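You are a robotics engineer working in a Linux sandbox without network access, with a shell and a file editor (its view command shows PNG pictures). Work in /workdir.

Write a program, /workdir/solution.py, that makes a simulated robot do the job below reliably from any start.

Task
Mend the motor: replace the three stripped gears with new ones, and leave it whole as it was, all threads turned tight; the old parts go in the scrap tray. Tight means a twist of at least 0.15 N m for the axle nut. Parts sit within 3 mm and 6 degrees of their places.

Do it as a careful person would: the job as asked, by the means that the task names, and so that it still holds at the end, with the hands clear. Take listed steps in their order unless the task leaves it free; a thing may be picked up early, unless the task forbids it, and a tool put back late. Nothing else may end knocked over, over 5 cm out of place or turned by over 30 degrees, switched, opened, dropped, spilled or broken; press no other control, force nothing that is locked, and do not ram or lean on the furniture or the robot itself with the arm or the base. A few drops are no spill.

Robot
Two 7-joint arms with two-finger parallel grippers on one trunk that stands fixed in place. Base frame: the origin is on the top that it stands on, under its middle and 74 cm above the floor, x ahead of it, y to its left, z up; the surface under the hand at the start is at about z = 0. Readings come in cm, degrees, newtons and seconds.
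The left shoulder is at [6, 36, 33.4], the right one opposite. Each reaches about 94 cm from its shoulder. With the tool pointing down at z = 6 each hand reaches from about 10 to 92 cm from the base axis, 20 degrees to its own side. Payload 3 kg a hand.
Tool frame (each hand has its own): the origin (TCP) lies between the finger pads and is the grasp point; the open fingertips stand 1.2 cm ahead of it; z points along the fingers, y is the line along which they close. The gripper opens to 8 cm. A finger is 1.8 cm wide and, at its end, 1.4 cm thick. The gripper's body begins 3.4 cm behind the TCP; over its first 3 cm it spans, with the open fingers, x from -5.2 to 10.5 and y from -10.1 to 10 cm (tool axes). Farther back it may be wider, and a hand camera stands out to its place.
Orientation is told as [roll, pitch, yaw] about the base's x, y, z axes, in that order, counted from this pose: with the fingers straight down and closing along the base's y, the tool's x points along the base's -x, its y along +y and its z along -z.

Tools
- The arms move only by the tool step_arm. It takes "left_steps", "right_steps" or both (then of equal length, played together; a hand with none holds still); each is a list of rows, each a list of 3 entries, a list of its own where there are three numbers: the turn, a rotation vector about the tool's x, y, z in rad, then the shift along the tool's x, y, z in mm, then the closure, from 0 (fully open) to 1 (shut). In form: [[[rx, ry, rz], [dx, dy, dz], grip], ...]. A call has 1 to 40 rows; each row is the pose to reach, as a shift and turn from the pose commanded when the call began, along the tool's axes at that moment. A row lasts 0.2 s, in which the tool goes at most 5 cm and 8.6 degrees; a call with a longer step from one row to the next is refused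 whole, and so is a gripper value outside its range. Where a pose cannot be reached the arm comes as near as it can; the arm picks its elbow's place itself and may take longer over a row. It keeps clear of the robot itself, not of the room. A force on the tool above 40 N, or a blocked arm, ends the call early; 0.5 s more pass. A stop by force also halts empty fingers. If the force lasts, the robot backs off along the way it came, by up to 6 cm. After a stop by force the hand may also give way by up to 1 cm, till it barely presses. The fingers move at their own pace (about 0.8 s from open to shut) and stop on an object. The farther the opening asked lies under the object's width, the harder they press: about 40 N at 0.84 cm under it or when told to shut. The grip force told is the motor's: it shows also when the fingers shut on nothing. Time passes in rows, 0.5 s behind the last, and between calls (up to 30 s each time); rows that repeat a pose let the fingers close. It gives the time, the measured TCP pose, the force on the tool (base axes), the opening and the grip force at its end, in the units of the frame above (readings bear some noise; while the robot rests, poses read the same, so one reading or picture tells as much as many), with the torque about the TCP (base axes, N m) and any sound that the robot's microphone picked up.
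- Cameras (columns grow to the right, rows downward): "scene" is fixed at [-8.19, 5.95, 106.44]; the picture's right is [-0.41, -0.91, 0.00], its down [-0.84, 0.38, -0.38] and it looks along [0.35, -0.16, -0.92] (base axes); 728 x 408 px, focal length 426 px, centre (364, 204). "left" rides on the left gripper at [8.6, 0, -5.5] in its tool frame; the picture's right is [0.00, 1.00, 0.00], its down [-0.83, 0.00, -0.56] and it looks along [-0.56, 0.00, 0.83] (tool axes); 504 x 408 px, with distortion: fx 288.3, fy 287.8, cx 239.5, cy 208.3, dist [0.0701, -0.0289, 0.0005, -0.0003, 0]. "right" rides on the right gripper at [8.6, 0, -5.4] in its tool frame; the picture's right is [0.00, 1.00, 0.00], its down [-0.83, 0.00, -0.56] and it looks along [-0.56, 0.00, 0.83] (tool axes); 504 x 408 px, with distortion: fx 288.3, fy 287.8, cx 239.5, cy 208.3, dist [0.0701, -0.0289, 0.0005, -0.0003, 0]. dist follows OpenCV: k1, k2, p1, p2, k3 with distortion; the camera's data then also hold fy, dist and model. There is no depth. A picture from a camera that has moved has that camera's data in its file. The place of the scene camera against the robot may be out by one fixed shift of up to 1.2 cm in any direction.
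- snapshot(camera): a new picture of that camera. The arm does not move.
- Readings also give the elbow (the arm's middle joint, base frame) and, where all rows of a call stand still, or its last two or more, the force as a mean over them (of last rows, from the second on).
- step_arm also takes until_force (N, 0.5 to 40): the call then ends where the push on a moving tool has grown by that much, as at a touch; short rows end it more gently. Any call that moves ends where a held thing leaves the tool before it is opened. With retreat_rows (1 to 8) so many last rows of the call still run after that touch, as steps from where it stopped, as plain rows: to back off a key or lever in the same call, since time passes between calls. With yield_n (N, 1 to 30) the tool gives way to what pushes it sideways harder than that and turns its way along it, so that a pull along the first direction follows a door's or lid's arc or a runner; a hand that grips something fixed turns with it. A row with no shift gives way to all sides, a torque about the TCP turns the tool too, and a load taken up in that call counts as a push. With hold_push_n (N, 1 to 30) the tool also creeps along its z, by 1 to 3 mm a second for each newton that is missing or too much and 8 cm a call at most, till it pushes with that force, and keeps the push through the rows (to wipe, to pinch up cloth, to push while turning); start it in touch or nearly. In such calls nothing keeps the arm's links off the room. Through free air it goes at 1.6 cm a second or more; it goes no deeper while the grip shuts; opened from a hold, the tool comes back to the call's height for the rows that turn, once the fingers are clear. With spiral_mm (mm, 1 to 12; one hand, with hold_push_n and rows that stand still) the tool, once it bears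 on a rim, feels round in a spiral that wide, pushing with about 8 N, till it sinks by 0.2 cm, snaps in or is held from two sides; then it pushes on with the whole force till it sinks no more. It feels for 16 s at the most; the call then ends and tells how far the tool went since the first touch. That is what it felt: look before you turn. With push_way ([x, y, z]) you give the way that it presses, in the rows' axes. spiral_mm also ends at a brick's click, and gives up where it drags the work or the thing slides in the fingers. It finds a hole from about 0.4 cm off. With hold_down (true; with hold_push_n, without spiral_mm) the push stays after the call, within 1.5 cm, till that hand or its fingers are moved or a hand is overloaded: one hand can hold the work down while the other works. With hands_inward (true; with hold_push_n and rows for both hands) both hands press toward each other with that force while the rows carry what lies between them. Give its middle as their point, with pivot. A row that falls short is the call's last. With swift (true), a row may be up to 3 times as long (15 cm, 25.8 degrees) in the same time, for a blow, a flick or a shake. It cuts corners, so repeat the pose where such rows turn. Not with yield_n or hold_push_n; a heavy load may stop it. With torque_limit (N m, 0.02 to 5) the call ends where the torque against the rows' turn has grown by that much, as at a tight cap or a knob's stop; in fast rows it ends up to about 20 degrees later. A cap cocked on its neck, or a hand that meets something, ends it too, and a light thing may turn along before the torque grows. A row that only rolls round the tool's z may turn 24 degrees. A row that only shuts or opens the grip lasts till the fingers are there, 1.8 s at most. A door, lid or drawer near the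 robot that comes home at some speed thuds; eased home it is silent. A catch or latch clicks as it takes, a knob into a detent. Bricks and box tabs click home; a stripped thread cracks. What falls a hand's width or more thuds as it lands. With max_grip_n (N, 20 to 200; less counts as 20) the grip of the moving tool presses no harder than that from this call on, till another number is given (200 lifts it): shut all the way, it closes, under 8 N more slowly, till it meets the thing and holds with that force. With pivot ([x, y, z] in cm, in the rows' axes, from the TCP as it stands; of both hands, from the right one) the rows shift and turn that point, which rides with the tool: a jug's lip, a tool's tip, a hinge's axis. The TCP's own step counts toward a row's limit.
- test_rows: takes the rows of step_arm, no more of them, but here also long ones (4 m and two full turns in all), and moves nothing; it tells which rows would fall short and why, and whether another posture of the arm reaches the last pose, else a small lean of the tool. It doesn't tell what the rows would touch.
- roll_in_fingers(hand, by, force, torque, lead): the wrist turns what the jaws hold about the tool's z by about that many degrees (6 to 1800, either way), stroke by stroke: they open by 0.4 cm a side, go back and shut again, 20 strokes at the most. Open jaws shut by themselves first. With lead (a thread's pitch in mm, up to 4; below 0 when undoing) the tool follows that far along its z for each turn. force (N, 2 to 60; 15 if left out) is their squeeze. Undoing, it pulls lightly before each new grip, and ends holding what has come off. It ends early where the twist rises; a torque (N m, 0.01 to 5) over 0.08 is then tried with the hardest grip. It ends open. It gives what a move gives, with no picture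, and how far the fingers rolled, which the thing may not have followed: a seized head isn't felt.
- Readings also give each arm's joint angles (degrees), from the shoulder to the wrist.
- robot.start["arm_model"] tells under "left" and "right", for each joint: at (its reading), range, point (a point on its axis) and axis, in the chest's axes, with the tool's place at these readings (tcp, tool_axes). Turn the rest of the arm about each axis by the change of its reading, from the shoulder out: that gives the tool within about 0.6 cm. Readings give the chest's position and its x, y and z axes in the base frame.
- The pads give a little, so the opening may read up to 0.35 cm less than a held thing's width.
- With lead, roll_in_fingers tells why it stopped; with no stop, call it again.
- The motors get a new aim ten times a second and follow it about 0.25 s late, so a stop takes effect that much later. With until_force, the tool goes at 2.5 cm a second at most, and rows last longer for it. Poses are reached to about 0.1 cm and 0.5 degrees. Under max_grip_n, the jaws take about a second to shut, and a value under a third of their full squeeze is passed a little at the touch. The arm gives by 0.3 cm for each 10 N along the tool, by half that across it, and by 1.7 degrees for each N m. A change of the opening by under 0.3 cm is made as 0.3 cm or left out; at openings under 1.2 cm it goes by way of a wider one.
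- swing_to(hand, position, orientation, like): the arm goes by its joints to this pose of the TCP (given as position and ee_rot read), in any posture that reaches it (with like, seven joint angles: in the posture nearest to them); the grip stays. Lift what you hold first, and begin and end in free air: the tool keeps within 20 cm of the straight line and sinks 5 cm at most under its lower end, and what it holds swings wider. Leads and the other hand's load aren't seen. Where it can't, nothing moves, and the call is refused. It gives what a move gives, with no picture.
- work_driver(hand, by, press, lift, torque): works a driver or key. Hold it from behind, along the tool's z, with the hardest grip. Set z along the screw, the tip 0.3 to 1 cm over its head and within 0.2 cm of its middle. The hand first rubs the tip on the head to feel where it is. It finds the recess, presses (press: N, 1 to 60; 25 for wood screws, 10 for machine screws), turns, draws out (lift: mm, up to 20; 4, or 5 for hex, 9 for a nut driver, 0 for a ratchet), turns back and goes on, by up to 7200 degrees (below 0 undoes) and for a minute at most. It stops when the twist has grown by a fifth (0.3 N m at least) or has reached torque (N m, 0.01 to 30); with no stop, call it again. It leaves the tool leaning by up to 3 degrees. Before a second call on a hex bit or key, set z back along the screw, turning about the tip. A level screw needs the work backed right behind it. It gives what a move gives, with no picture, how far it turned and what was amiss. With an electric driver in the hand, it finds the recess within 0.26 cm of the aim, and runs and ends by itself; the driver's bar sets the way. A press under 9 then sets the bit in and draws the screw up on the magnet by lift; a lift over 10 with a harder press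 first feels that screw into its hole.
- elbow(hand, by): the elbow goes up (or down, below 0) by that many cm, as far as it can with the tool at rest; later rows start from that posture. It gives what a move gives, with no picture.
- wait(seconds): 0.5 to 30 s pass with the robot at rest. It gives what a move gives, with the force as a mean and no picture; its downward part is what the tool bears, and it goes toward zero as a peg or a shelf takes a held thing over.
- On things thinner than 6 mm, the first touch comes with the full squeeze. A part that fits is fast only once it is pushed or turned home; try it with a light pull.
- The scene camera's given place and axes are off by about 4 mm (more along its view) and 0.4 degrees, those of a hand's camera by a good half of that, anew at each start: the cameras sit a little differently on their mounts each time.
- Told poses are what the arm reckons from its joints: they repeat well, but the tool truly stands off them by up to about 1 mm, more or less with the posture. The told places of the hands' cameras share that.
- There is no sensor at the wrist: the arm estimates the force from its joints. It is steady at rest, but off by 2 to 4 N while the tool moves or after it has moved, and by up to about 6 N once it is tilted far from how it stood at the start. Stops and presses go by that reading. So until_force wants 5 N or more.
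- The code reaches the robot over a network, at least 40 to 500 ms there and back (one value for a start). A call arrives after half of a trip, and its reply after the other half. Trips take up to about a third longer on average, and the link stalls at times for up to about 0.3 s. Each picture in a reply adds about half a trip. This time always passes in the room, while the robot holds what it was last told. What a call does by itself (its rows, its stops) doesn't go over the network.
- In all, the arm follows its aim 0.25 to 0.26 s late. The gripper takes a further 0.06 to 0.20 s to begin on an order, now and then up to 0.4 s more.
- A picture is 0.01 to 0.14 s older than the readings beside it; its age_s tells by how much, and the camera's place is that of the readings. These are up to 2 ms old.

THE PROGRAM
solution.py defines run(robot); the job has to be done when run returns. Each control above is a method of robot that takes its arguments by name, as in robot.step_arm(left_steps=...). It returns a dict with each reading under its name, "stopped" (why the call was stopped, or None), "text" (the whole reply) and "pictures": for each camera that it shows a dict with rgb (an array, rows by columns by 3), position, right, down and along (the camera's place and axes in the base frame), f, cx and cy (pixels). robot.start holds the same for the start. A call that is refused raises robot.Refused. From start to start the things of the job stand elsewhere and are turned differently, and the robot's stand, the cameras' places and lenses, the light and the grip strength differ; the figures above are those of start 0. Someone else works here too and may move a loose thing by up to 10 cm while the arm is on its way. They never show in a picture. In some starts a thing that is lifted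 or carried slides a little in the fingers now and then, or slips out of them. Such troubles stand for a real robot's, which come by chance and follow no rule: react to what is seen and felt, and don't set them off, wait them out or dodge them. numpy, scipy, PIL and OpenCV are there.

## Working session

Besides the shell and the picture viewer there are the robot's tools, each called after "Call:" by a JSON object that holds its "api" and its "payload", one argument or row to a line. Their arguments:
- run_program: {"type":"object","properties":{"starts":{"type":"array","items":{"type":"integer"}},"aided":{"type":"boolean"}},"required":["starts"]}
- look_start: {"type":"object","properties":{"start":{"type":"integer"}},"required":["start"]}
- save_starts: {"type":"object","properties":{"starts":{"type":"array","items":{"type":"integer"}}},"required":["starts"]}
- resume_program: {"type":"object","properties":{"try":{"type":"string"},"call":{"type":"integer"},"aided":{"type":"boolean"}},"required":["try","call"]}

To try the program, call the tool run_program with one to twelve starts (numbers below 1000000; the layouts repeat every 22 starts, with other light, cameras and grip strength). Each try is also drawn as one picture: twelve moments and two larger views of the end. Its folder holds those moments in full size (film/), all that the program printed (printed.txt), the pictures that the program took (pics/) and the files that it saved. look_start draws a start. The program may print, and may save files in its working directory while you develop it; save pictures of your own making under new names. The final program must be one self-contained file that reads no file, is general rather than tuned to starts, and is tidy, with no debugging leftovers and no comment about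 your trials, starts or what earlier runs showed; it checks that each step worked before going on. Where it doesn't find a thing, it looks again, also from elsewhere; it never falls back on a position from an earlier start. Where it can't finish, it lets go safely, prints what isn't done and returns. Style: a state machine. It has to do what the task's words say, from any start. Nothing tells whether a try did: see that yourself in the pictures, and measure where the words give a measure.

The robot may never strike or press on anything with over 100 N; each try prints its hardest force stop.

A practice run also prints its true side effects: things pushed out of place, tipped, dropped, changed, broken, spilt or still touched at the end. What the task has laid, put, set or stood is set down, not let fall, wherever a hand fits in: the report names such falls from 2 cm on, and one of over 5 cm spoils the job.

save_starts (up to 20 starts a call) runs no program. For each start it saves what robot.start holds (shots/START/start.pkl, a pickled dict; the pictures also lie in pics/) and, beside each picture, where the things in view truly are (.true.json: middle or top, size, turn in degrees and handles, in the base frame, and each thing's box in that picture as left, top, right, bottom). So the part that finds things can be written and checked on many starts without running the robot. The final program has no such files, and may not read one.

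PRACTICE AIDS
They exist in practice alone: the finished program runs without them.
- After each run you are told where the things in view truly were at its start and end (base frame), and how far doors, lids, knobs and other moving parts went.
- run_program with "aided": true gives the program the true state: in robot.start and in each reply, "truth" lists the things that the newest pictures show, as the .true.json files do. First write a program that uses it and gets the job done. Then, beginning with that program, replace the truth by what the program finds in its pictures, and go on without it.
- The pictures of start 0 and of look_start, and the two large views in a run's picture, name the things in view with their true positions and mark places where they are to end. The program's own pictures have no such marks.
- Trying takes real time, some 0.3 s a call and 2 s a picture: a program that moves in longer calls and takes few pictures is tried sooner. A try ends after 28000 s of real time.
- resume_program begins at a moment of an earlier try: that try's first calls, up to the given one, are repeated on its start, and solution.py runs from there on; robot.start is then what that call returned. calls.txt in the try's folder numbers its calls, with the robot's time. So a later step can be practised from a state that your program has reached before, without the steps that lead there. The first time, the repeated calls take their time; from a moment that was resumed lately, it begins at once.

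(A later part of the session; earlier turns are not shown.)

```bash
cd /workdir; sed -n 296,555p src/d_job.py
```

```text
                gap = np.linalg.norm(view.pixels(other.kind.middle(other.pose)) - view.pixels(point)) / view.scale(point)
                if gap < np.clip(0.8 * other.kind.radius, 1.2, 1.7):
                    return False
        return point[2] > 0 and leaflet_wedge(self.leaflet)(np.linspace(point, view.camera[:3, 3])).min() > -0.5

    def in_the_open(self, kind, point):
        """Whether nothing but bare table is near a part at that point."""
        return min(gap(point) for gap in [self.bench.room, *self.obstacles()]) > kind.radius + 0.5

    def may_rest(self, kind, pose):
        """Whether a part at that pose is neither inside something nor in the air."""
        middle, lowest = kind.middle(pose), kind.lowest(pose)
        inside = kind not in (SHELL, PLATE) and min(gap(middle) for gap in self.obstacles()) < 0.25
        return lowest > -0.6 and not inside and not (lowest > 0.7 and self.in_the_open(kind, middle))

    def sightings(self, view, part, guess, reach):
        """The poses at which the view shows the part lying loose and upright, the likeliest first."""
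        found = [pose for _, pose in locate(view, SHAPES[part.kind], pose_at(guess, guess[2]), reach)
                 if self.may_be(view, part, part.kind.middle(pose))]
        return [by_lettering(view, pose, self.lettering) for pose in found] if part.kind is SHELL else found

    def clues(self, view, part):
        """Points where the view shows something like the part, on any surface it may have fallen on, the best first.
        A gear that has slipped over the motor may also lean on a pin right there."""
        kind, here = part.kind, self.arm.pose
        tops = [SHELL.seat + SHELL_DECK] if self.shell.in_motor else [OLD_GEAR.seat, SUN_TOP, PIN_TOP]
        low = [(here, 0, 24), *[(peg, BOARD_TOP, 3.8) for peg in self.pegs]]
        high = [(peg, PEG_SEAT, 2) for peg in self.pegs] + [(self.axle, z, 7) for z in tops]
        if not self.shell.in_motor and part is not self.shell:
            high.append((self.shell.pose, SHELL_DECK, 6))
        found = [(1 + score, kind.middle(pose)) for xy, z, reach in low + high if distance(xy, here) < 24 + reach
                 for score, pose in locate(view, SHAPES[kind], pose_at(xy, z), reach)]
        if part.pin is not None and part.fallen and distance(part.pose, self.axle) < 6:
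            found.append((1, np.r_[part.pose[:2], SUN_TOP]))
        if kind not in (SHELL, PLATE):
            found += [hit for xy, z, reach in low for hit in patches(view, kind, pose_at(xy, z + kind.height / 2), reach)
                      if z or self.bench.room(hit[1]) > -1 or self.in_tray(hit[1])]
        return [point for _, point in distinct(found, 1.2) if self.may_be(view, part, point)]

    def examine(self, part, point, seen_from):
        """Looks closely from two sides. The pose of the part, however it lies near the point, or None."""
        kind, views = part.kind, []
        for _ in range(2):
            try:
                views.append(self.look_at(point, kind.height / 2 + np.array([6, 9, 12, 17, 23]), [view.yaw for view in views]))
            except Setback:
                if not views:
                    return None
                views.append(seen_from)
        score, pose = tumbled(views, kind, point, [self.axle_solid], toward=seen_from.camera[:3, 3])
        print('  . EXAMINE', point, score, pose)  # dev
        middle = kind.middle(pose)
        alone = self.in_the_open(kind, middle)
        if (score < ALL_ROUND[kind].enough * (0.7 if alone else 1) or not self.may_rest(kind, pose)
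                or not all(self.may_be(view, part, middle) for view in views)):
            return None
        if slant(frame(pose)) < (30 if alone else 12 if kind is NUT else 5):
            pose = pose_at(middle, 0.0 if alone else max(0.0, middle[2] - kind.height / 2), pose[5])
        return by_lettering(views[1], pose, self.lettering) if kind is SHELL else pose

    def in_tray(self, point):
        along, across, z = local(self.tray, point[:3])
        return abs(along) < TRAY_SIZE[0] / 2 - 0.8 and abs(across) < TRAY_SIZE[1] / 2 - 0.8 and z < TRAY_RIM

    @property
    def axle_solid(self):
        return pose_at(self.axle, 0), (0.65, SUN_TOP, AXLE_TOP)

    def seen_in_motor(self, part, view=None):
        """The pose of a part on its axle or pin, or None."""
        view = view or View(self.arm)
        pose = on_post(view, part.kind, part.home, [self.axle_solid])
        return by_lettering(view, pose, self.lettering) if part.kind is SHELL and pose is not None else pose

    def sits(self, part, pose):
        period = 360 if part.kind is SHELL else SHAPES[part.kind].period
        return (abs(pose[2] - part.kind.seat) < 0.28
                and (part.kind not in (SHELL, PLATE) or abs(wrap(pose[5] - part.home[5], period)) < 4))

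    def measure_held(self):
        """Finds how the part sits in the fingers. False if the picture leaves that in doubt."""
        if slant(self.held) > 50:
            return True
        kind, hand, view = self.part.kind, frame(self.arm.pose), View(self.arm)
        guess = pose_of(hand @ self.held)
        score, seen = 1.0, in_fingers(view, kind, guess)
        if seen is None:
            self.arm.set_opening(0)     # notices if the fingers are empty by now
            score, seen = tumbled([view], kind, kind.middle(guess))
            print('TUMBLED IN HAND', score, seen)  # dev
        if score > ALL_ROUND[kind].enough:
            print('  . HELD', pose_of(self.held), pose_of(np.linalg.inv(hand) @ frame(seen)))  # dev
            self.held = np.linalg.inv(hand) @ frame(seen)
        return score > 1.5 * ALL_ROUND[kind].enough

    # ------------------------------------------------ states: getting to know the bench

    def find_motor(self):
        if self.axle is None:
            self.arms['right'].rest()
            self.arm.move(at_height(self.arm.pose, LOOKOUT), pose_at([38, 0], LOOKOUT, -60))
        lookouts = [([26, 0], 180), ([30, 15], 180), ([30, -15], 180), ([30, 0], 0)]
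        _, (motor,) = self.seek('motor', CLOSED_MOTOR, pose_at([24, 0], SHELL.seat), 30, lookouts)
        self.axle = motor[:2]
        if distance(self.axle, self.arm.shoulder) < 31:
            self.arm.move(pose_at([40, 10], LOOKOUT, 0))
            self.arm.rest()
            self.arm = self.arms['right']
            self.arm.move(pose_at([40, -20], LOOKOUT + 4, 0), pose_at([36, 0], LOOKOUT, 0))
        return self.survey

    def survey(self):
        """Finds the things round the motor, then the motor's exact place together with the camera's."""
        side, axle = self.arm.side, self.axle
        behind = [(axle + [13, aside], 180) for aside in (0, 12, -12)]
        wide, _ = self.seek('new gears', SHAPES[NEW_GEAR], pose_at(axle + [8, 0], PEG_SEAT), 40, behind, count=3)
        ahead = [(axle + [14, aside], 0) for aside in (0, 8, -8)]
        front, (self.leaflet,) = self.seek('leaflet', LEAFLET, pose_at(axle + [20, 0], 0), 14, ahead, turn=27)
        beside = self.look_from(axle + [24, 38 * side], 0)
        close = [self.look_from(axle, yaw * side + 5 * self.setbacks, z) for yaw, z in ((-30, 23), (-210, 23), (-120, CRUISE))]
        home = calibrate(close, CLOSED_MOTOR, pose_at(axle, SHELL.seat))
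        home = refine([*close, wide], CLOSED_MOTOR, home, LYING, with_mount=True)
        if min(likeness(view, CLOSED_MOTOR, home) for view in close) < 0.4:
            raise Setback('the pictures of the motor do not agree')
        self.axle, self.lettering = home[:2], sum(lettering(view, home) for view in close)
        for part in (self.nut, self.spacer, self.shell):
            part.home = part.pose = at_height(home, part.kind.seat)

        gears = [pose for _, pose in locate(wide, SHAPES[NEW_GEAR], pose_at(axle + [8, 0], PEG_SEAT), 40)]
        for part, pose in zip(self.new, sorted(gears[:3], key=lambda gear: distance(gear, axle))):
            part.pose = pose
        self.pegs = [part.pose[:2] for part in self.new]
        trays = locate(wide, TRAY, pose_at(axle + [8, 0], 0), 36)
        self.tray = trays[0][1] if trays else self.seek('scrap tray', TRAY, pose_at(axle + [8, 0], 0), 45, behind[1:])[1][0]
        self.bench = Bench([wide, front, beside])
        spots = self.parking(self.shell)
        if not spots:
            raise Setback('no room on the table')
        self.shell_spot = spots[0][0]
        print('  . SURVEY', home, self.arm.mount, self.tray, self.leaflet, self.shell_spot)  # dev
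        self.look_at_tray()
        return self.next_move

    def inspect_gearing(self):
        """The plate's arms lie on the pins, and each gear meshes with one tooth pointing straight outward."""
        self.plate.home = pose_at(self.axle, PLATE.seat)
        for yaw in (180, -120 * self.arm.side, -60 * self.arm.side):
            seen = self.seen_in_motor(self.plate, self.look_from(self.axle + 2 * heading(yaw + 180), yaw, CRUISE + 1))
            if seen is not None:
                break
        else:
            self.plate.home = None
            raise Setback('retaining plate not found')
        self.plate.home = self.plate.pose = pose_at(self.axle, PLATE.seat, seen[5])
        for old, new in zip(self.old, self.new):
            outward = 180 + wrap(seen[5] - 180, 120) + 120 * old.pin
            old.home = old.pose = new.home = pose_at(self.axle + PIN_CIRCLE * heading(outward), OLD_GEAR.seat, outward)
        print('  . GEARING', seen)  # dev
        return self.next_move

    # ------------------------------------------------ states: taking a part

    def next_move(self):
        if self.shell_spot is None:
            return self.find_motor if self.axle is None else self.survey
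        if not self.moves:
            return self.finish
        if self.part.home is None:
            return self.inspect_gearing
        return self.reach_into_motor if self.part.in_motor else self.reach_for_loose_part

    def reach_into_motor(self):
        part = self.part
        self.arm.opening = part.kind.opening
        grips = [raised(grip, part.pose[2] - part.kind.seat) for grip in self.motor_grips(part)]
        self.grip = self.travel(grips, lambda grip: max(CRUISE - grip[2], 2.5))
        return self.grasp

    def reach_for_loose_part(self):
        part, kind = self.part, self.part.kind
        self.arm.opening = kind.width + (1.4 if part.upright else 1.8)
        self.grip = self.travel(self.bench_grips(part), HOVER)
        if not part.upright:
            return self.grasp
        seen = self.sightings(View(self.arm), part, part.pose, 12)
        if not seen:
            return self.search
        before, part.pose = part.pose, min(seen, key=lambda pose: distance(pose, part.pose))
        turn = {NUT: wrap(part.pose[5] - before[5], 60), PLATE: wrap(part.pose[5] - before[5], 120),
                SHELL: wrap(part.pose[5] - before[5])}.get(kind, 0)
        if distance(part.pose, before) > 1.5 or abs(turn) > 8:
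            print('MOVED', kind.name, before, part.pose)  # dev
            self.setbacks += 1
            return self.reach_for_loose_part
        self.grip = grip_pose(kind, part.pose, self.grip[5] + turn, self.grip[4])
        return self.grasp

    def sweep(self, near):
        """Views that between them show the table within reach from two sides, beginning near a place."""
        spots = [np.array([x, self.axle[1] + aside, 0]) for x in (10, 30, 56) for aside in range(-54, 55, 18)]
        spots = [(distance(spot, near), spot) for spot in spots if distance(spot, self.arm.shoulder) < 80]
        spots = [(spot, []) for spot in [np.r_[near[:2], 0], *cheapest_first(spots)]]
        for spot, yaws in spots[:1] + spots + spots[1:]:
            try:
                view = self.look_at(spot, (22, 30, 38), yaws)
            except Setback:
                continue
            yaws.append(view.yaw)
            yield view

    def search(self):
        part = self.part
        self.arm.opening = FULL_OPENING
        self.setbacks += 1
        if distance(part.pose, self.axle) < 9:
            for yaw in -self.arm.side * np.array([120, 210, 30]):
                seen = self.seen_in_motor(part, self.look_from(self.axle, yaw, CRUISE + 2))
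                if seen is not None:
                    print('FOUND in motor', seen)  # dev
                    part.pose, part.in_motor = seen, True
                    return self.move_done if self.destination == self.fit and self.sits(part, seen) else self.next_move
        examined = []
        for view in self.sweep(part.pose):
            for point in self.clues(view, part)[:3]:
                if sum(np.linalg.norm(point - other) < 1 for other in examined) >= (3 if self.in_the_open(part.kind, point) else 1):
                    continue
                examined.append(point)
                seen = self.examine(part, point, view)
                if seen is None:
                    continue
                print('FOUND', seen)  # dev
                within_reach = bool(self.bench_grips(replace(part, pose=seen)))
                scrapped = self.destination == self.scrap and self.in_tray(part.kind.middle(seen))
                if scrapped and not (part.fallen and within_reach and self.setbacks < PATIENCE // 2):
                    part.pose = seen
                    return self.move_done
                if within_reach:
                    part.pose = seen
                    return self.reach_for_loose_part
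        self.setbacks += PATIENCE // 2
        raise Setback(f'{part.kind.name} not found')

    def grasp(self):
        arm, part = self.arm, self.part
        arm.move(raised(self.grip, 2.2), step=1.5)
        arm.feel_to(self.grip, step=0.3)
        if arm.pose[2] > self.grip[2] + 0.25:
            raise Setback('the fingers do not get down to the part')
        if not arm.can_follow([raised(arm.pose, HOVER)]):
            raise Setback('the arm could not lift the part from there')
        if part.kind is NUT and part.in_motor:
            return self.unscrew
        arm.set_opening(0)
        if abs(arm.width - part.kind.width) > (0.3 if part.upright else 1.15):
            raise Setback('the fingers did not close on the part')
        return self.lift

    def unscrew(self):
        for _ in range(12):
            stop = self.arm.roll(-1080)
```

```bash
cd /workdir; cat src/c_eyes.py
```

```text
# ---------------------------------------------------------------- edge models

def circle(radius, z, centre=(0, 0), count=None):
    """Points on an edge, each with the edge's direction there."""
    count = count or int(np.clip(24 * radius, 16, 90))
    angles = np.arange(count) * 360 / count
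    return np.c_[centre + radius * heading(angles), np.full(count, z), heading(angles + 90), np.zeros(count)]


def segment(start, end, count):
    start, change = np.array(start, float), np.subtract(end, start)
    points = start + np.outer((np.arange(count) + 0.5) / count, change)
    return np.c_[points, np.tile(change / np.linalg.norm(change), (count, 1))]


def around(count, *edges):
    """The edges, mirrored about the x axis and repeated evenly round the z axis."""
    edges = np.vstack(edges)
    edges = np.vstack([edges, edges * [1, -1, 1, 1, -1, 1]]).reshape(-1, 3)
    turns = Rotation.from_euler('z', np.arange(count) * 360 / count, degrees=True).as_matrix()
    return np.vstack([(edges @ turn.T).reshape(-1, 6) for turn in turns])


def rectangle(corners, count):
    return np.vstack([segment(a, b, count) for a, b in zip(corners, np.roll(corners, 1, 0))])


def shell_rims():
    return [circle(6.94, 5.52), circle(6.11, 6.27), circle(5.91, SHELL_DECK), circle(1.71, 8.0),
            around(18, circle(0.15, 5.52, (6.56, 0), 8)[:4])]


class Shape:
    """What a thing looks like: its edges, the colour of a face, the cylinders that hide edges,
    the likeness that is enough to know it by, its rough outline where that differs,
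    and how far it may take on the colours of what it mirrors."""

    def __init__(self, edges, period, colour, face, solids=(), enough=0.35, rough=None, sheen=0.0):
        self.edges, self.period, self.solids, self.enough = np.vstack(edges), period, solids, enough
        self.colour, self.face, self.sheen = colour, face[:, :3], sheen
        self.radius = distance(self.edges, [0, 0]).max()
        self.rough = Shape(rough, 0, colour, face, solids, enough=0.65) if rough else self


def gear_shape(colour):
    bearing_rings = [circle(radius, 1.2, count=24) for radius in (0.4, 0.61, 0.93, 1.1)]
    teeth = around(GEAR_TEETH, segment([1.88, 0.13, 1.2], [2.15, 0.06, 1.2], 2))
    return Shape([*bearing_rings, teeth], TOOTH, colour, circle(1.5, 1.2, count=8), [(1.8, 0, 1.12)],
                 rough=[circle(1.98, 1.2, count=32), circle(1.02, 1.2, count=32)])


SHELL_SOLIDS = ((6.05, 0, 6.25), (6.85, 5.25, 5.4), (1.62, 6, 7.9))
HEX_CORNER, HEX_FLAT = np.array([1.12, 0]), 0.97 * heading(30)
SHAPES = {
    NUT: Shape([circle(0.63, 1.2, count=24), circle(1.25, 0.23),
                around(6, segment([*HEX_CORNER, 1.2], [*HEX_FLAT, 1.2], 3), segment([*HEX_CORNER, 0.26], [*HEX_CORNER, 1.2], 2),
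                       segment([*HEX_CORNER, 0.26], [*HEX_FLAT, 0.26], 2))],
               60, 'grey', circle(0.8, 1.2, count=8), [(0.88, 0, 1.12)], enough=0.3),
    SPACER: Shape([circle(1.09, 1.3), circle(0.65, 1.3, count=24), circle(1.09, 0)],
                  0, 'red', circle(0.87, 1.3, count=8), [(1.07, 0, 1.22)], enough=0.5),
    SHELL: Shape([*shell_rims(), circle(0.62, 8.0)], 20, 'grey', circle(4, 6.5, count=8), SHELL_SOLIDS),
    PLATE: Shape([circle(1.45, 1.4), circle(0.65, 1.4, count=24),
                  around(3, circle(0.89, 0.27, (PIN_CIRCLE, 0), 20)[:5], circle(0.45, 0.27, (PIN_CIRCLE, 0), 12)[:6],
                         segment([1.1, 1.31, 0.27], [3.45, 0.89, 0.27], 8))],
                 120, 'grey', circle(1.05, 1.4, count=8), [(1.43, 0, 1.32)]),
    OLD_GEAR: gear_shape('orange'),
    NEW_GEAR: gear_shape('grey')}


def all_round(kind, underside, solids):
    """A part's shape with the edges of its underside too."""
    shape = SHAPES[kind]
    inside = np.c_[shape.face[:, :2], np.full(len(shape.face), kind.height / 2)]
    return Shape([shape.edges, *underside], shape.period, shape.colour, inside, solids, enough=0.3, sheen=0.9 * (kind is NUT))


GEAR_UNDERSIDE = [SHAPES[NEW_GEAR].edges * [1, 1, 0, 1, 1, 1]]
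ALL_ROUND = {
    NUT: all_round(NUT, [circle(1.25, 0), circle(0.63, 0, count=24)], [(0.88, 0.08, 1.12), (1.15, 0.05, 0.18)]),
    SPACER: all_round(SPACER, [circle(0.65, 0, count=24)], [(1.05, 0.08, 1.22)]),
    SHELL: all_round(SHELL, [], SHELL_SOLIDS),
    PLATE: all_round(PLATE, [circle(0.65, 0, count=24)], [(1.4, 0.08, 1.32)]),
    OLD_GEAR: all_round(OLD_GEAR, GEAR_UNDERSIDE, [(2.1, 0.08, 1.1)]),
    NEW_GEAR: all_round(NEW_GEAR, GEAR_UNDERSIDE, [(2.1, 0.08, 1.1)])}
CLOSED_MOTOR = Shape([*shell_rims(), circle(1.07, 8.0), circle(1.25, 9.45)], 20, 'grey', circle(4, 6.5, count=8),
                     SHELL_SOLIDS + ((1.03, 8, 9.3), (1.2, 9.35, 9.42), (0.9, 9.3, 10.45), (0.55, 10, 10.8)))
CORNERS = np.array([[1, 1], [1, -1], [-1, -1], [-1, 1]])


def tray_rim(inset, count):
    return rectangle(np.c_[CORNERS * (TRAY_SIZE / 2 - inset), np.full(4, TRAY_RIM)], count)


TRAY_FACE = np.vstack([tray_rim(0.6, 4), circle(5.5, TRAY_RIM, count=8)])
TRAY = Shape([tray_rim(0, 20)], 180, 'red', TRAY_FACE, enough=0.5)
NEAR_TRAY = Shape([tray_rim(0, 20), tray_rim(0.3, 20)], 180, 'red', TRAY_FACE, enough=0.5)
LEAFLET = Shape([rectangle([[x, y * LEAFLET_WIDTH / 2, LEAFLET_SLOPE * x]
                            for x, y in (CORNERS + [1, 0]) * [LEAFLET_HEIGHT / LEAFLET_SLOPE / 2, 1]], 20)],
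                360, 'grey', segment([3, -18, 3 * LEAFLET_SLOPE], [3, 18, 3 * LEAFLET_SLOPE], 8))


# ---------------------------------------------------------------- pictures

def sample(image, pixels):
    flat = pixels.reshape(-1, 2).astype(np.float32)
    padded = np.resize(flat, (len(flat) // 1000 + 1, 1000, 2))
    values = cv2.remap(image, padded, None, cv2.INTER_LINEAR, borderMode=cv2.BORDER_REPLICATE)
    return values.reshape(-1, *image.shape[2:])[:len(flat)].reshape(pixels.shape[:-1] + image.shape[2:])


def edge_field(image, blur):
    """For each pixel, a vector at twice the gradient's angle, of length near 1 on a clear edge."""
    smooth = cv2.GaussianBlur(image, (0, 0), blur)
    level = cv2.GaussianBlur(image.mean(2), (0, 0), 2 * blur)[..., None] + 25
    across, down = (cv2.Sobel(smooth, cv2.CV_32F, *order) * blur / (8 * level) for order in ((1, 0), (0, 1)))
    field = np.dstack([(across ** 2 - down ** 2).mean(2), 2 * (across * down).mean(2)])
    return field / (np.linalg.norm(field, axis=2, keepdims=True) + 0.03 ** 2)


def colour_maps(image):
    """Where the picture shows each of the colours that tell the things apart."""
    red, green, blue = np.moveaxis(np.log(cv2.GaussianBlur(image, (0, 0), 0.8) + 3), -1, 0)
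    warmth, greenness = red - green, green - (red + blue) / 2
    table = (greenness > 0.075) & (warmth < 0.02)
    maps = {'table': table, 'red': warmth > 0.55, 'orange': (warmth > 0.15) & (warmth < 0.65),
            'grey': ~table & (abs(warmth - 0.03) < 0.2)}
    return {name: where.astype(np.float32) for name, where in maps.items()}


class View:
    """A picture from a hand's camera."""

    def __init__(self, arm):
        picture = arm.robot.snapshot(camera=arm.name)['pictures'][arm.name]
        self.arm, self.hand, self.yaw, self.opening = arm, frame(arm.pose), arm.pose[5], arm.width
        self.image = picture['rgb'].astype(np.float32)
        self.told = np.eye(4)
        self.told[:3, :3] = np.transpose([picture[key] for key in ('right', 'down', 'along')])
        self.told[:3, 3] = carried(self.hand, arm.camera_place)
        self.focus = np.array([picture['f'], picture.get('fy', picture['f'])])
        self.centre = np.array([picture['cx'], picture['cy']])
        self.lens = picture.get('dist', np.zeros(5))
        self.colours, self.fields = colour_maps(self.image / self.colour_cast()), {}

    def colour_cast(self):
        """The gains of red, green and blue, as the open fingers have shown them in this camera's pictures."""
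        if self.opening > FULL_OPENING - 1:
            links = [[-0.9, side * (self.opening / 2 + 0.35 + 0.55 * z), z] for side in (-1, 1) for z in (1.0, 1.3, 1.6)]
            greys = sample(self.image, self.pixels(carried(self.hand, np.array(links)))) + 1
            self.arm.greys += list(greys / greys[:, 1:2])
        return np.median(self.arm.greys, 0)

    @property
    def camera(self):
        return self.told @ frame(self.arm.mount)

    def pixels(self, points):
        camera = self.camera
        seen = (points - camera[:3, 3]) @ camera[:3, :3]
        x, y = np.moveaxis(np.clip(seen[..., :2] / np.maximum(seen[..., 2:], 0.1), -1.2, 1.2), -1, 0)
        k1, k2, p1, p2, k3 = self.lens
        r2 = x * x + y * y
        gain = 1 + r2 * (k1 + r2 * (k2 + r2 * k3))
        return self.centre + self.focus * np.stack([x * gain + 2 * p1 * x * y + p2 * (r2 + 2 * x * x),
                                                    y * gain + 2 * p2 * x * y + p1 * (r2 + 2 * y * y)], -1)

    def scale(self, point):
        """Pixels to the cm at that point."""
        return self.focus[0] / np.linalg.norm(point[:3] - self.camera[:3, 3])

    def within(self, pixels, border=3):
        return np.all((pixels > border) & (pixels < np.array(self.image.shape[1::-1]) - 1 - border), -1)

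    def shows(self, points, solids=()):
        """Which points lie in the picture and behind neither the fingers nor a (pose, cylinder)."""
        eye = self.camera[:3, 3]
        in_hand = carried(np.linalg.inv(self.hand), np.vstack([eye, points]))
        depth = np.linspace(-1.2, 3.3, 16)
        share = (depth - in_hand[0, 2]) / np.minimum(in_hand[1:, 2:] - in_hand[0, 2], -0.01)
        x, y = (in_hand[0, k] + share * (in_hand[1:, k, None] - in_hand[0, k]) for k in (0, 1))
        flare = np.maximum(depth - 0.8, 0)
        outward = abs(y) - self.opening / 2
        hidden = ((share < 1) & (abs(x) < 1.05 + 0.2 * flare) & (outward > 0.3 * flare - 0.15)
                  & (outward < 1.6 + 0.9 * flare)).any(1)
        rays = (eye - points) / np.linalg.norm(eye - points, axis=1, keepdims=True)
        for pose, (radius, bottom, top) in solids:
            along = points[:, None] + rays[:, None] * np.geomspace(0.12, 14, 40)[:, None]
            inside = carried(np.linalg.inv(frame(pose)), along)
            hidden |= ((distance(inside, [0, 0]) < radius) & (inside[..., 2] > bottom) & (inside[..., 2] < top)).any(1)
        return self.within(self.pixels(points)) & ~hidden

    def visible(self, shape, pose, solids=()):
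        own = [(pose, solid) for solid in shape.solids]
        return shape.edges[self.shows(carried(frame(pose), shape.edges[:, :3]), own + list(solids))]

    def coloured(self, colour, points):
        pixels = self.pixels(points)
        return np.where(self.within(pixels), sample(self.colours[colour], pixels), 0.4)

    def tint(self, shape, face):
        """How well the colour at the points of a face suits the shape, up to 1."""
        return shape.sheen + (1 - shape.sheen) * self.coloured(shape.colour, face).mean(-1)

    def trace(self, edges, pose, shifts=0.0):
        """The edges' pixels and normals in the picture."""
        matrix = frame(pose)
        points = carried(matrix, edges[:, :3]) + shifts
        pixels = self.pixels(points)
        tangents = self.pixels(points + 0.01 * edges[:, 3:] @ matrix[:3, :3].T) - pixels
        normals = tangents[..., ::-1] * [1, -1]
        return pixels, normals / (np.linalg.norm(normals, axis=-1, keepdims=True) + 1e-9)

    def match(self, edges, pose, shifts=0.0, blur=1.0):
        """How well the edges lie on the picture's, up to 1, for each shift of the pose."""
        if blur not in self.fields:
            self.fields[blur] = edge_field(self.image, blur)
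        pixels, normals = self.trace(edges, pose, shifts)
        field, (x, y) = sample(self.fields[blur], pixels), np.moveaxis(normals, -1, 0)
        agreement = (field[..., 0] * (x * x - y * y) + field[..., 1] * 2 * x * y) * self.within(pixels)
        return agreement.sum(-1) / max(len(edges), 1)

    def nearest_edges(self, pixels, normals, reach):
        """How far along each normal the picture's edge lies, and how clear it is."""
        steps = np.arange(-reach - 2, reach + 2.1, 0.5)
        lines = pixels[:, None] + steps[:, None] * normals[:, None]
        sideways = normals[:, None, ::-1] * [1, -1]
        colours = sum(sample(self.image, lines + k * sideways) for k in (-0.7, 0, 0.7)) / 3
        slopes = np.linalg.norm(ndimage.gaussian_filter1d(colours, 1.3, axis=1, order=1), axis=2)
        peaks = (slopes >= np.roll(slopes, 1, 1)) & (slopes >= np.roll(slopes, -1, 1)) & (abs(steps) <= reach)
        clarity = peaks * slopes / (slopes + 0.04 * (colours.mean((1, 2))[:, None] + 25))
        best = np.clip((clarity * np.exp(-0.5 * (steps / reach) ** 2)).argmax(1), 1, len(steps) - 2)
        before, peak, after = (slopes[np.arange(len(best)), best + k] for k in (-1, 0, 1))
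        offsets = steps[best] + 0.25 * (after - before) / np.maximum(2 * peak - before - after, 1e-3)
        return offsets, clarity[np.arange(len(best)), best] ** 2


# ---------------------------------------------------------------- fitting models to pictures

LYING = (1, 1, 0.005, 0.05, 0.05, 3)     # spreads of x, y, z, roll, pitch and yaw
HELD = (1, 1, 0.2, 3, 3, 3)
TUMBLED = (1, 1, 1, 15, 15, 15)
MOUNT_SPREAD = (0.25, 0.25, 0.5, 0.3, 0.3, 0.3)


def refine(views, shape, pose, spread, solids=(), reaches=(3, 2, 2, 1.5), with_mount=False):
    """Moves a model onto the pictures' edges, within the given spread of each of its six numbers.
    With with_mount, the camera's place on its mount is found along with it."""
    arm = views[0].arm
    spread = np.r_[spread, MOUNT_SPREAD if with_mount else ()]
    values = np.r_[pose, arm.mount]
    expected = np.r_[pose, np.zeros(6)][:len(spread)]
    seen = [view.visible(shape, pose, solids) for view in views]

    def traces(values):
        arm.mount = values[6:]
        return [view.trace(edges, values[:6]) for view, edges in zip(views, seen)]

    if min(map(len, seen)) < 10:
        return pose
    for reach in reaches:
        now = traces(values)
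        offsets, clarity = np.hstack([view.nearest_edges(*trace, reach) for view, trace in zip(views, now)])
        pixels, normals = np.concatenate(now, 1)
        slopes = np.transpose([((np.concatenate(traces(values + 0.01 * unit), 1)[0] - pixels) * normals).sum(1) * 100
                               for unit in np.eye(12)[:len(spread)]]) * spread
        change, away = np.zeros(len(spread)), (values[:len(spread)] - expected) / spread
        for _ in range(5):
            weights = clarity / (1 + ((offsets - slopes @ change) / (0.3 * reach)) ** 2)
            change = np.linalg.solve(slopes.T * weights @ slopes + np.eye(len(spread)), slopes.T * weights @ offsets - away)
        values[:len(spread)] += change * spread
    arm.mount = values[6:]
    return values[:6]


def level_shifts(reach, step):
    steps = step * np.arange(-(reach // step), reach // step + 1)
    return np.stack(np.meshgrid(steps, steps, [0]), -1).reshape(-1, 1, 3)


def likeness(view, shape, pose, solids=()):
    """How well the model lies on the picture, up to 1."""
    edges = view.visible(shape, pose, solids)
    face = carried(frame(pose), shape.face)
    face = face[view.shows(face, solids)]
    if not len(edges) or not len(face):
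        return 0.0
    return view.match(edges, pose) * view.tint(shape, face) * min(1.0, 2 * len(edges) / len(shape.edges))


def uniqueness(view, shape, pose, solids=()):
    """The likeness, less what is left of it when the model slides off, as it could along a straight edge."""
    slides = circle(shape.radius, 0, count=120)[:, None, :3]
    return likeness(view, shape, pose, solids) - 0.7 * view.match(view.visible(shape, pose, solids), pose, slides).max()


def candidates(view, shape, guess, reach, turn, blur):
    """Poses at the guess's height where the shape's colour and blurred edges are, the best first."""
    face = carried(frame(guess), shape.face)
    shifts = level_shifts(reach, blur / view.scale(guess))
    shifts = shifts[view.coloured(shape.colour, face + shifts).mean(1) > 0.45]
    shifts = shifts[view.shows(face.mean(0) + shifts[:, 0]) | (distance(shifts[:, 0], [0, 0]) < 1)]
    if not len(shifts):
        return []
    edges = shape.edges[np.linspace(0, len(shape.edges) - 1, 48).astype(int)]
    turn = min(turn, shape.period / 2)
    poses = [turned(guess, by) for by in np.arange(-turn, turn + 0.1, 4.5)]
    scores = np.array([view.match(edges, pose, shifts, blur)
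                       * view.coloured(shape.colour, carried(frame(pose), shape.face) + shifts).mean(1) for pose in poses])
    found, best = [], scores.max(0)
    while len(found) < 8 and best.max() > max(0.1, 0.5 * scores.max()):
        k = best.argmax()
        found.append(poses[scores[:, k].argmax()] + np.r_[shifts[k, 0], 0, 0, 0])
        best[distance(shifts[:, 0], shifts[k, 0]) < 0.3 * shape.radius] = 0
    return found


def nudged(view, shape, pose, solids):
    """The best pose within a few pixels, at any turn of a finely repeating shape."""
    edges, scale = view.visible(shape, pose, solids), view.scale(pose)
    shifts = level_shifts(3.3 / scale, 0.8 / scale)
    turn = shape.period / 2 if shape.period <= 20 else 3
    poses = [turned(pose, by) for by in np.arange(-turn, turn + 0.01, np.degrees(1.2 / (shape.radius * scale)))]
    scores = np.array([view.match(edges, option, shifts) for option in poses])
    k, n = np.unravel_index(scores.argmax(), scores.shape)
    return poses[k] + np.r_[shifts[n, 0], 0, 0, 0]


def locate(view, shape, guess, reach, solids=(), turn=180.0, spread=LYING):
    """The (likeness, pose) of what looks like the shape within reach of a guess, the best first."""
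    blur = max(1.4, round(shape.radius * view.scale(guess) / 25, 1))
    found = []
    for pose in candidates(view, shape.rough, guess, reach, turn, blur):
        pose = refine([view], shape.rough, pose, spread, solids, reaches=(2 * blur, blur + 1))
        fine = shape if view.scale(pose) > 10 else shape.rough
        pose = refine([view], fine, nudged(view, fine, pose, solids), spread, solids, reaches=(2, 1.5))
        score = likeness(view, fine, pose, solids)
        if score > fine.enough:
            found.append((score, pose))
    return distinct(found, shape.radius)


def likeliest(found):
    """The entry with the highest likeness."""
    return max(found, key=lambda entry: entry[0])


def distinct(found, apart):
    found = sorted(found, key=lambda entry: -entry[0])
    return [(score, pose) for k, (score, pose) in enumerate(found)
            if all(distance(pose, better) > apart for _, better in found[:k])]


def fit_mount(views, shape, guess, depth):
    """Fits a thing's pose and the camera's mount, beginning with the camera so far ahead of its told place."""
    arm = views[0].arm
    arm.mount = np.array([0, 0, depth, 0, 0, 0])
    places, shifts = [], level_shifts(0.5, 0.05)
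    for view in views:
        found = candidates(view, shape, guess, 2.5, 0, blur=3.0) or [guess]
        scores = view.match(view.visible(shape, found[0])[::2], found[0], shifts, blur=2.0)
        places += list(found[0][:2] + shifts[scores.argmax(), 0, :2])
    turns = np.vstack([np.c_[np.eye(2), view.hand[:2, :2]] for view in views])
    place, offset = np.linalg.lstsq(turns, places, rcond=None)[0].reshape(2, 2)
    arm.mount[:3] -= (views[0].hand[:3, :2] @ offset) @ views[0].told[:3, :3]
    pose = refine(views, shape, np.r_[place, guess[2:]], LYING, reaches=(5, 4, 3), with_mount=True)
    return sum(likeness(view, shape, pose) for view in views), pose, arm.mount


def calibrate(views, shape, guess):
    """Finds how the camera sits on its mount from views of one thing from several sides, and gives its pose."""
    fits = [fit_mount(views, shape, guess, depth) for depth in np.linspace(-1.05, 1.05, 7)]
    _, pose, views[0].arm.mount = likeliest(fits)
    pose = max((turned(pose, by) for by in np.arange(0, shape.period, 0.5)),
               key=lambda option: sum(likeness(view, shape, option) for view in views))
    return refine(views, shape, pose, LYING, with_mount=True)


def in_fingers(view, kind, guess):
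    """The pose of a held part, which may have slid or tipped in the fingers; None if it isn't there."""
    shape = SHAPES[kind]
    starts = [guess] if slant(frame(guess)) < 4 else [guess, kind.level_at(kind.middle(guess), guess[5])]
    found = [hit for start, sunk in product(starts, (0, 0.35, 0.7))
             for hit in locate(view, shape, raised(start, -sunk), 0.6, spread=HELD)]
    if not found:
        return None
    pose = likeliest(found)[1]
    if kind is SHELL:
        pose[5] = guess[5] + wrap(pose[5] - guess[5], shape.period)
    if abs(pose[2] - guess[2]) > 0.15 or np.linalg.norm(pose[3:5] - guess[3:5]) > 2.5:
        return pose
    return refine([view], shape, np.r_[pose[:2], guess[2:5], pose[5]], LYING)


def on_post(view, kind, home, solids):
    """The pose of a part that is on its axle or pin, at any height; None if it isn't there."""
    found = []
    for z in np.arange(kind.seat, kind.entry + 0.5, 0.5):
        for score, pose in locate(view, SHAPES[kind], at_height(home, z), 0.4, solids):
            ray = pose[:3] + [0, 0, kind.height] - view.camera[:3, 3]
            pose[:3] += ray * ((home - pose)[:2] @ ray[:2]) / (ray[:2] @ ray[:2])
            if distance(pose, home) < 0.3 and abs(pose[2] - z) < 0.6:
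                found.append((score, pose))
    return likeliest(found)[1] if found else None


def patches(view, kind, guess, reach):
    """The (contrast, place) of patches of a part's size and colour, at the guess's height, the best first."""
    shifts = level_shifts(reach, 0.25 * kind.radius)
    shifts = shifts[view.within(view.pixels(guess[:3] + shifts[:, 0]))]
    inner, outer = (view.coloured(SHAPES[kind].colour, guess[:3] + circle(share * kind.radius, 0, count=12)[:, :3] + shifts).mean(1)
                    for share in (0.6, 1.7))
    contrast = inner - outer
    found = [(contrast[k], guess[:3] + shifts[k, 0]) for k in np.argsort(-contrast)[:150] if contrast[k] > 0.45]
    return [hit for hit in distinct(found, kind.radius) if view.shows(hit[1][None])[0]]


def tray_floor_round(view, place):
    """Whether the view shows the tray's floor round a gear at that place."""
    ring = circle(2.8, TRAY_FLOOR, place[:2])[:, :3]
    ring = ring[view.shows(ring)]
    return (view.coloured('red', ring) - 2 * view.coloured('table', ring)).sum() > 0.25 * len(ring)


def slants(kind):
    """The angles from the upright near which a part may come to rest."""
    return (0, 20, 40, 65, 90) if kind.reversible else (0, 20, 45, 107, 180) if kind is NUT else (0, 20)


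def attitudes(kind, middle, tip):
    """Poses with the given middle that cover the ways in which a part may lie at that slant."""
    for way in np.linspace(0, 360, 1 + int(20 * np.sin(np.radians(tip)) ** 0.7), endpoint=False):
        for spin in {NUT: (0, 30), PLATE: range(0, 120, 15)}.get(kind, (0,)):
            turn = Rotation.from_euler('ZXZ', [way, tip, spin], degrees=True)
            yield np.r_[middle - turn.apply([0, 0, kind.height / 2]), turn.as_euler('xyz', degrees=True)]


def tumbled(views, kind, middle, solids=(), toward=None):
    """The likeness and pose of a part that lies any way up near a point, from several views of it.
    It may also lie some way along the line from there toward the camera that saw the point."""
    shape, step = ALL_ROUND[kind], max(0.2, 0.07 * kind.radius)
    span = step * np.arange(-7, 8)
    shifts = np.stack(np.meshgrid(span, span, span if toward is None else np.arange(span[0], 3.5, step)), -1).reshape(-1, 1, 3)
    if toward is not None:
        shifts[..., :2] += shifts[..., 2:] * (toward - middle)[:2] / (toward - middle)[2]
        shifts = shifts[middle[2] + shifts[:, 0, 2] > 0.3]
    blur = round(step * views[0].scale(middle) * 0.6, 1)

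    def best_shifted(pose):
        colour = np.mean([view.tint(shape, carried(frame(pose), shape.face) + shifts) for view in views], 0)
        resting = abs(kind.lowest(pose) + shifts[:, 0, 2] - middle[2] + kind.height / 2) < step
        likely = np.argsort(-colour - 0.5 * resting)[:1100]
        seen = [view.visible(shape, pose, solids) for view in views]
        scores = colour[likely] * sum(view.match(edges[::1 + len(edges) // 50], pose, shifts[likely], blur)
                                      for view, edges in zip(views, seen))
        return -scores.max(), pose + np.r_[shifts[likely[scores.argmax()], 0], 0, 0, 0]

    def fitted(pose):
        pose = refine(views, shape, pose, TUMBLED, solids, reaches=(2 * blur, 3, 3))
        spun = [pose_of(frame(pose) @ frame(pose_at([0, 0], 0, spin))) for spin in np.linspace(0, shape.period, 9)]
        pose = max(spun, key=lambda option: sum(likeness(view, shape, option, solids) for view in views))
        pose = refine(views, shape, pose, TUMBLED, solids, reaches=(3, 2, 1.5))
        return np.mean([uniqueness(view, shape, pose, solids) for view in views]), pose

    found = [fitted(pose) for tip in slants(kind)
             for pose in cheapest_first(map(best_shifted, attitudes(kind, middle, tip)))[:3 if tip < 90 else 6]]
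    found += [fitted(kind.level_at(place)) for place in (middle, kind.middle(likeliest(found)[1]))]
    score, pose = likeliest(found)
    if kind.reversible and slant(frame(pose)) > 90:
        pose = pose_of(frame(pose) @ frame(np.array([0, 0, kind.height, 180, 0, 0])))
    return score, pose


def lettering(view, shell):
    """The fine light marks on the shell's top, by radius and by degree of the shell's own angle."""
    radii, angles = np.meshgrid(np.arange(2.6, 5.6, 0.1), np.arange(360), indexing='ij')
    points = carried(frame(shell), np.dstack([radii[..., None] * heading(angles), np.full(radii.shape, SHELL_DECK)]))
    grey = sample(view.image.mean(2), view.pixels(points))
    marks = np.clip(cv2.morphologyEx(np.log(grey + 10), cv2.MORPH_TOPHAT, np.ones((5, 5))) - 0.15, 0, 0.3)
    seen = view.shows(points.reshape(-1, 3), [(shell, (2.0, 6, 8.3)), (shell, (1.5, 8, 11.2))]).reshape(radii.shape)
    return ndimage.gaussian_filter(marks * seen, 1.5, mode=('nearest', 'wrap'))


def by_lettering(view, shell, known):
    """The shell's pose with the one of its eighteen like yaws at which the lettering lies as known."""
    marks = lettering(view, shell)
    return turned(shell, max(range(-180, 180, 20), key=lambda by: (np.roll(marks, -by, 1) * known).sum()))


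class Bench:
    """The bare table, as far as some pictures show it."""
    CORNER, CELLS = np.array([-10, -100]), (110, 200)

    def __init__(self, views):
        cells = np.indices(self.CELLS).reshape(2, -1).T
        points = np.c_[cells + self.CORNER, np.zeros(len(cells))]
        bare = np.any([view.coloured('table', points) > 0.5 for view in views], 0).reshape(self.CELLS)
        bare = ndimage.binary_opening(bare, iterations=2)
        self.map = ndimage.distance_transform_edt(bare) - ndimage.distance_transform_edt(~bare)
        self.far_edge = np.median([np.nonzero(line)[0].max() for line in bare.T if line.any()]) + self.CORNER[0]

    def room(self, points):
        cells = np.clip(np.round(points[..., :2] - self.CORNER).astype(int), 0, np.array(self.CELLS) - 1)
        return self.map[cells[..., 0], cells[..., 1]]

    def clutter(self, points):
        """The gap to whatever covers the table, taken to be twice as high as it is far from bare table."""
        return self.room(points) + 0.5 * points[..., 2]

    def wall(self, points):
        return self.far_edge - points[..., 0]
```

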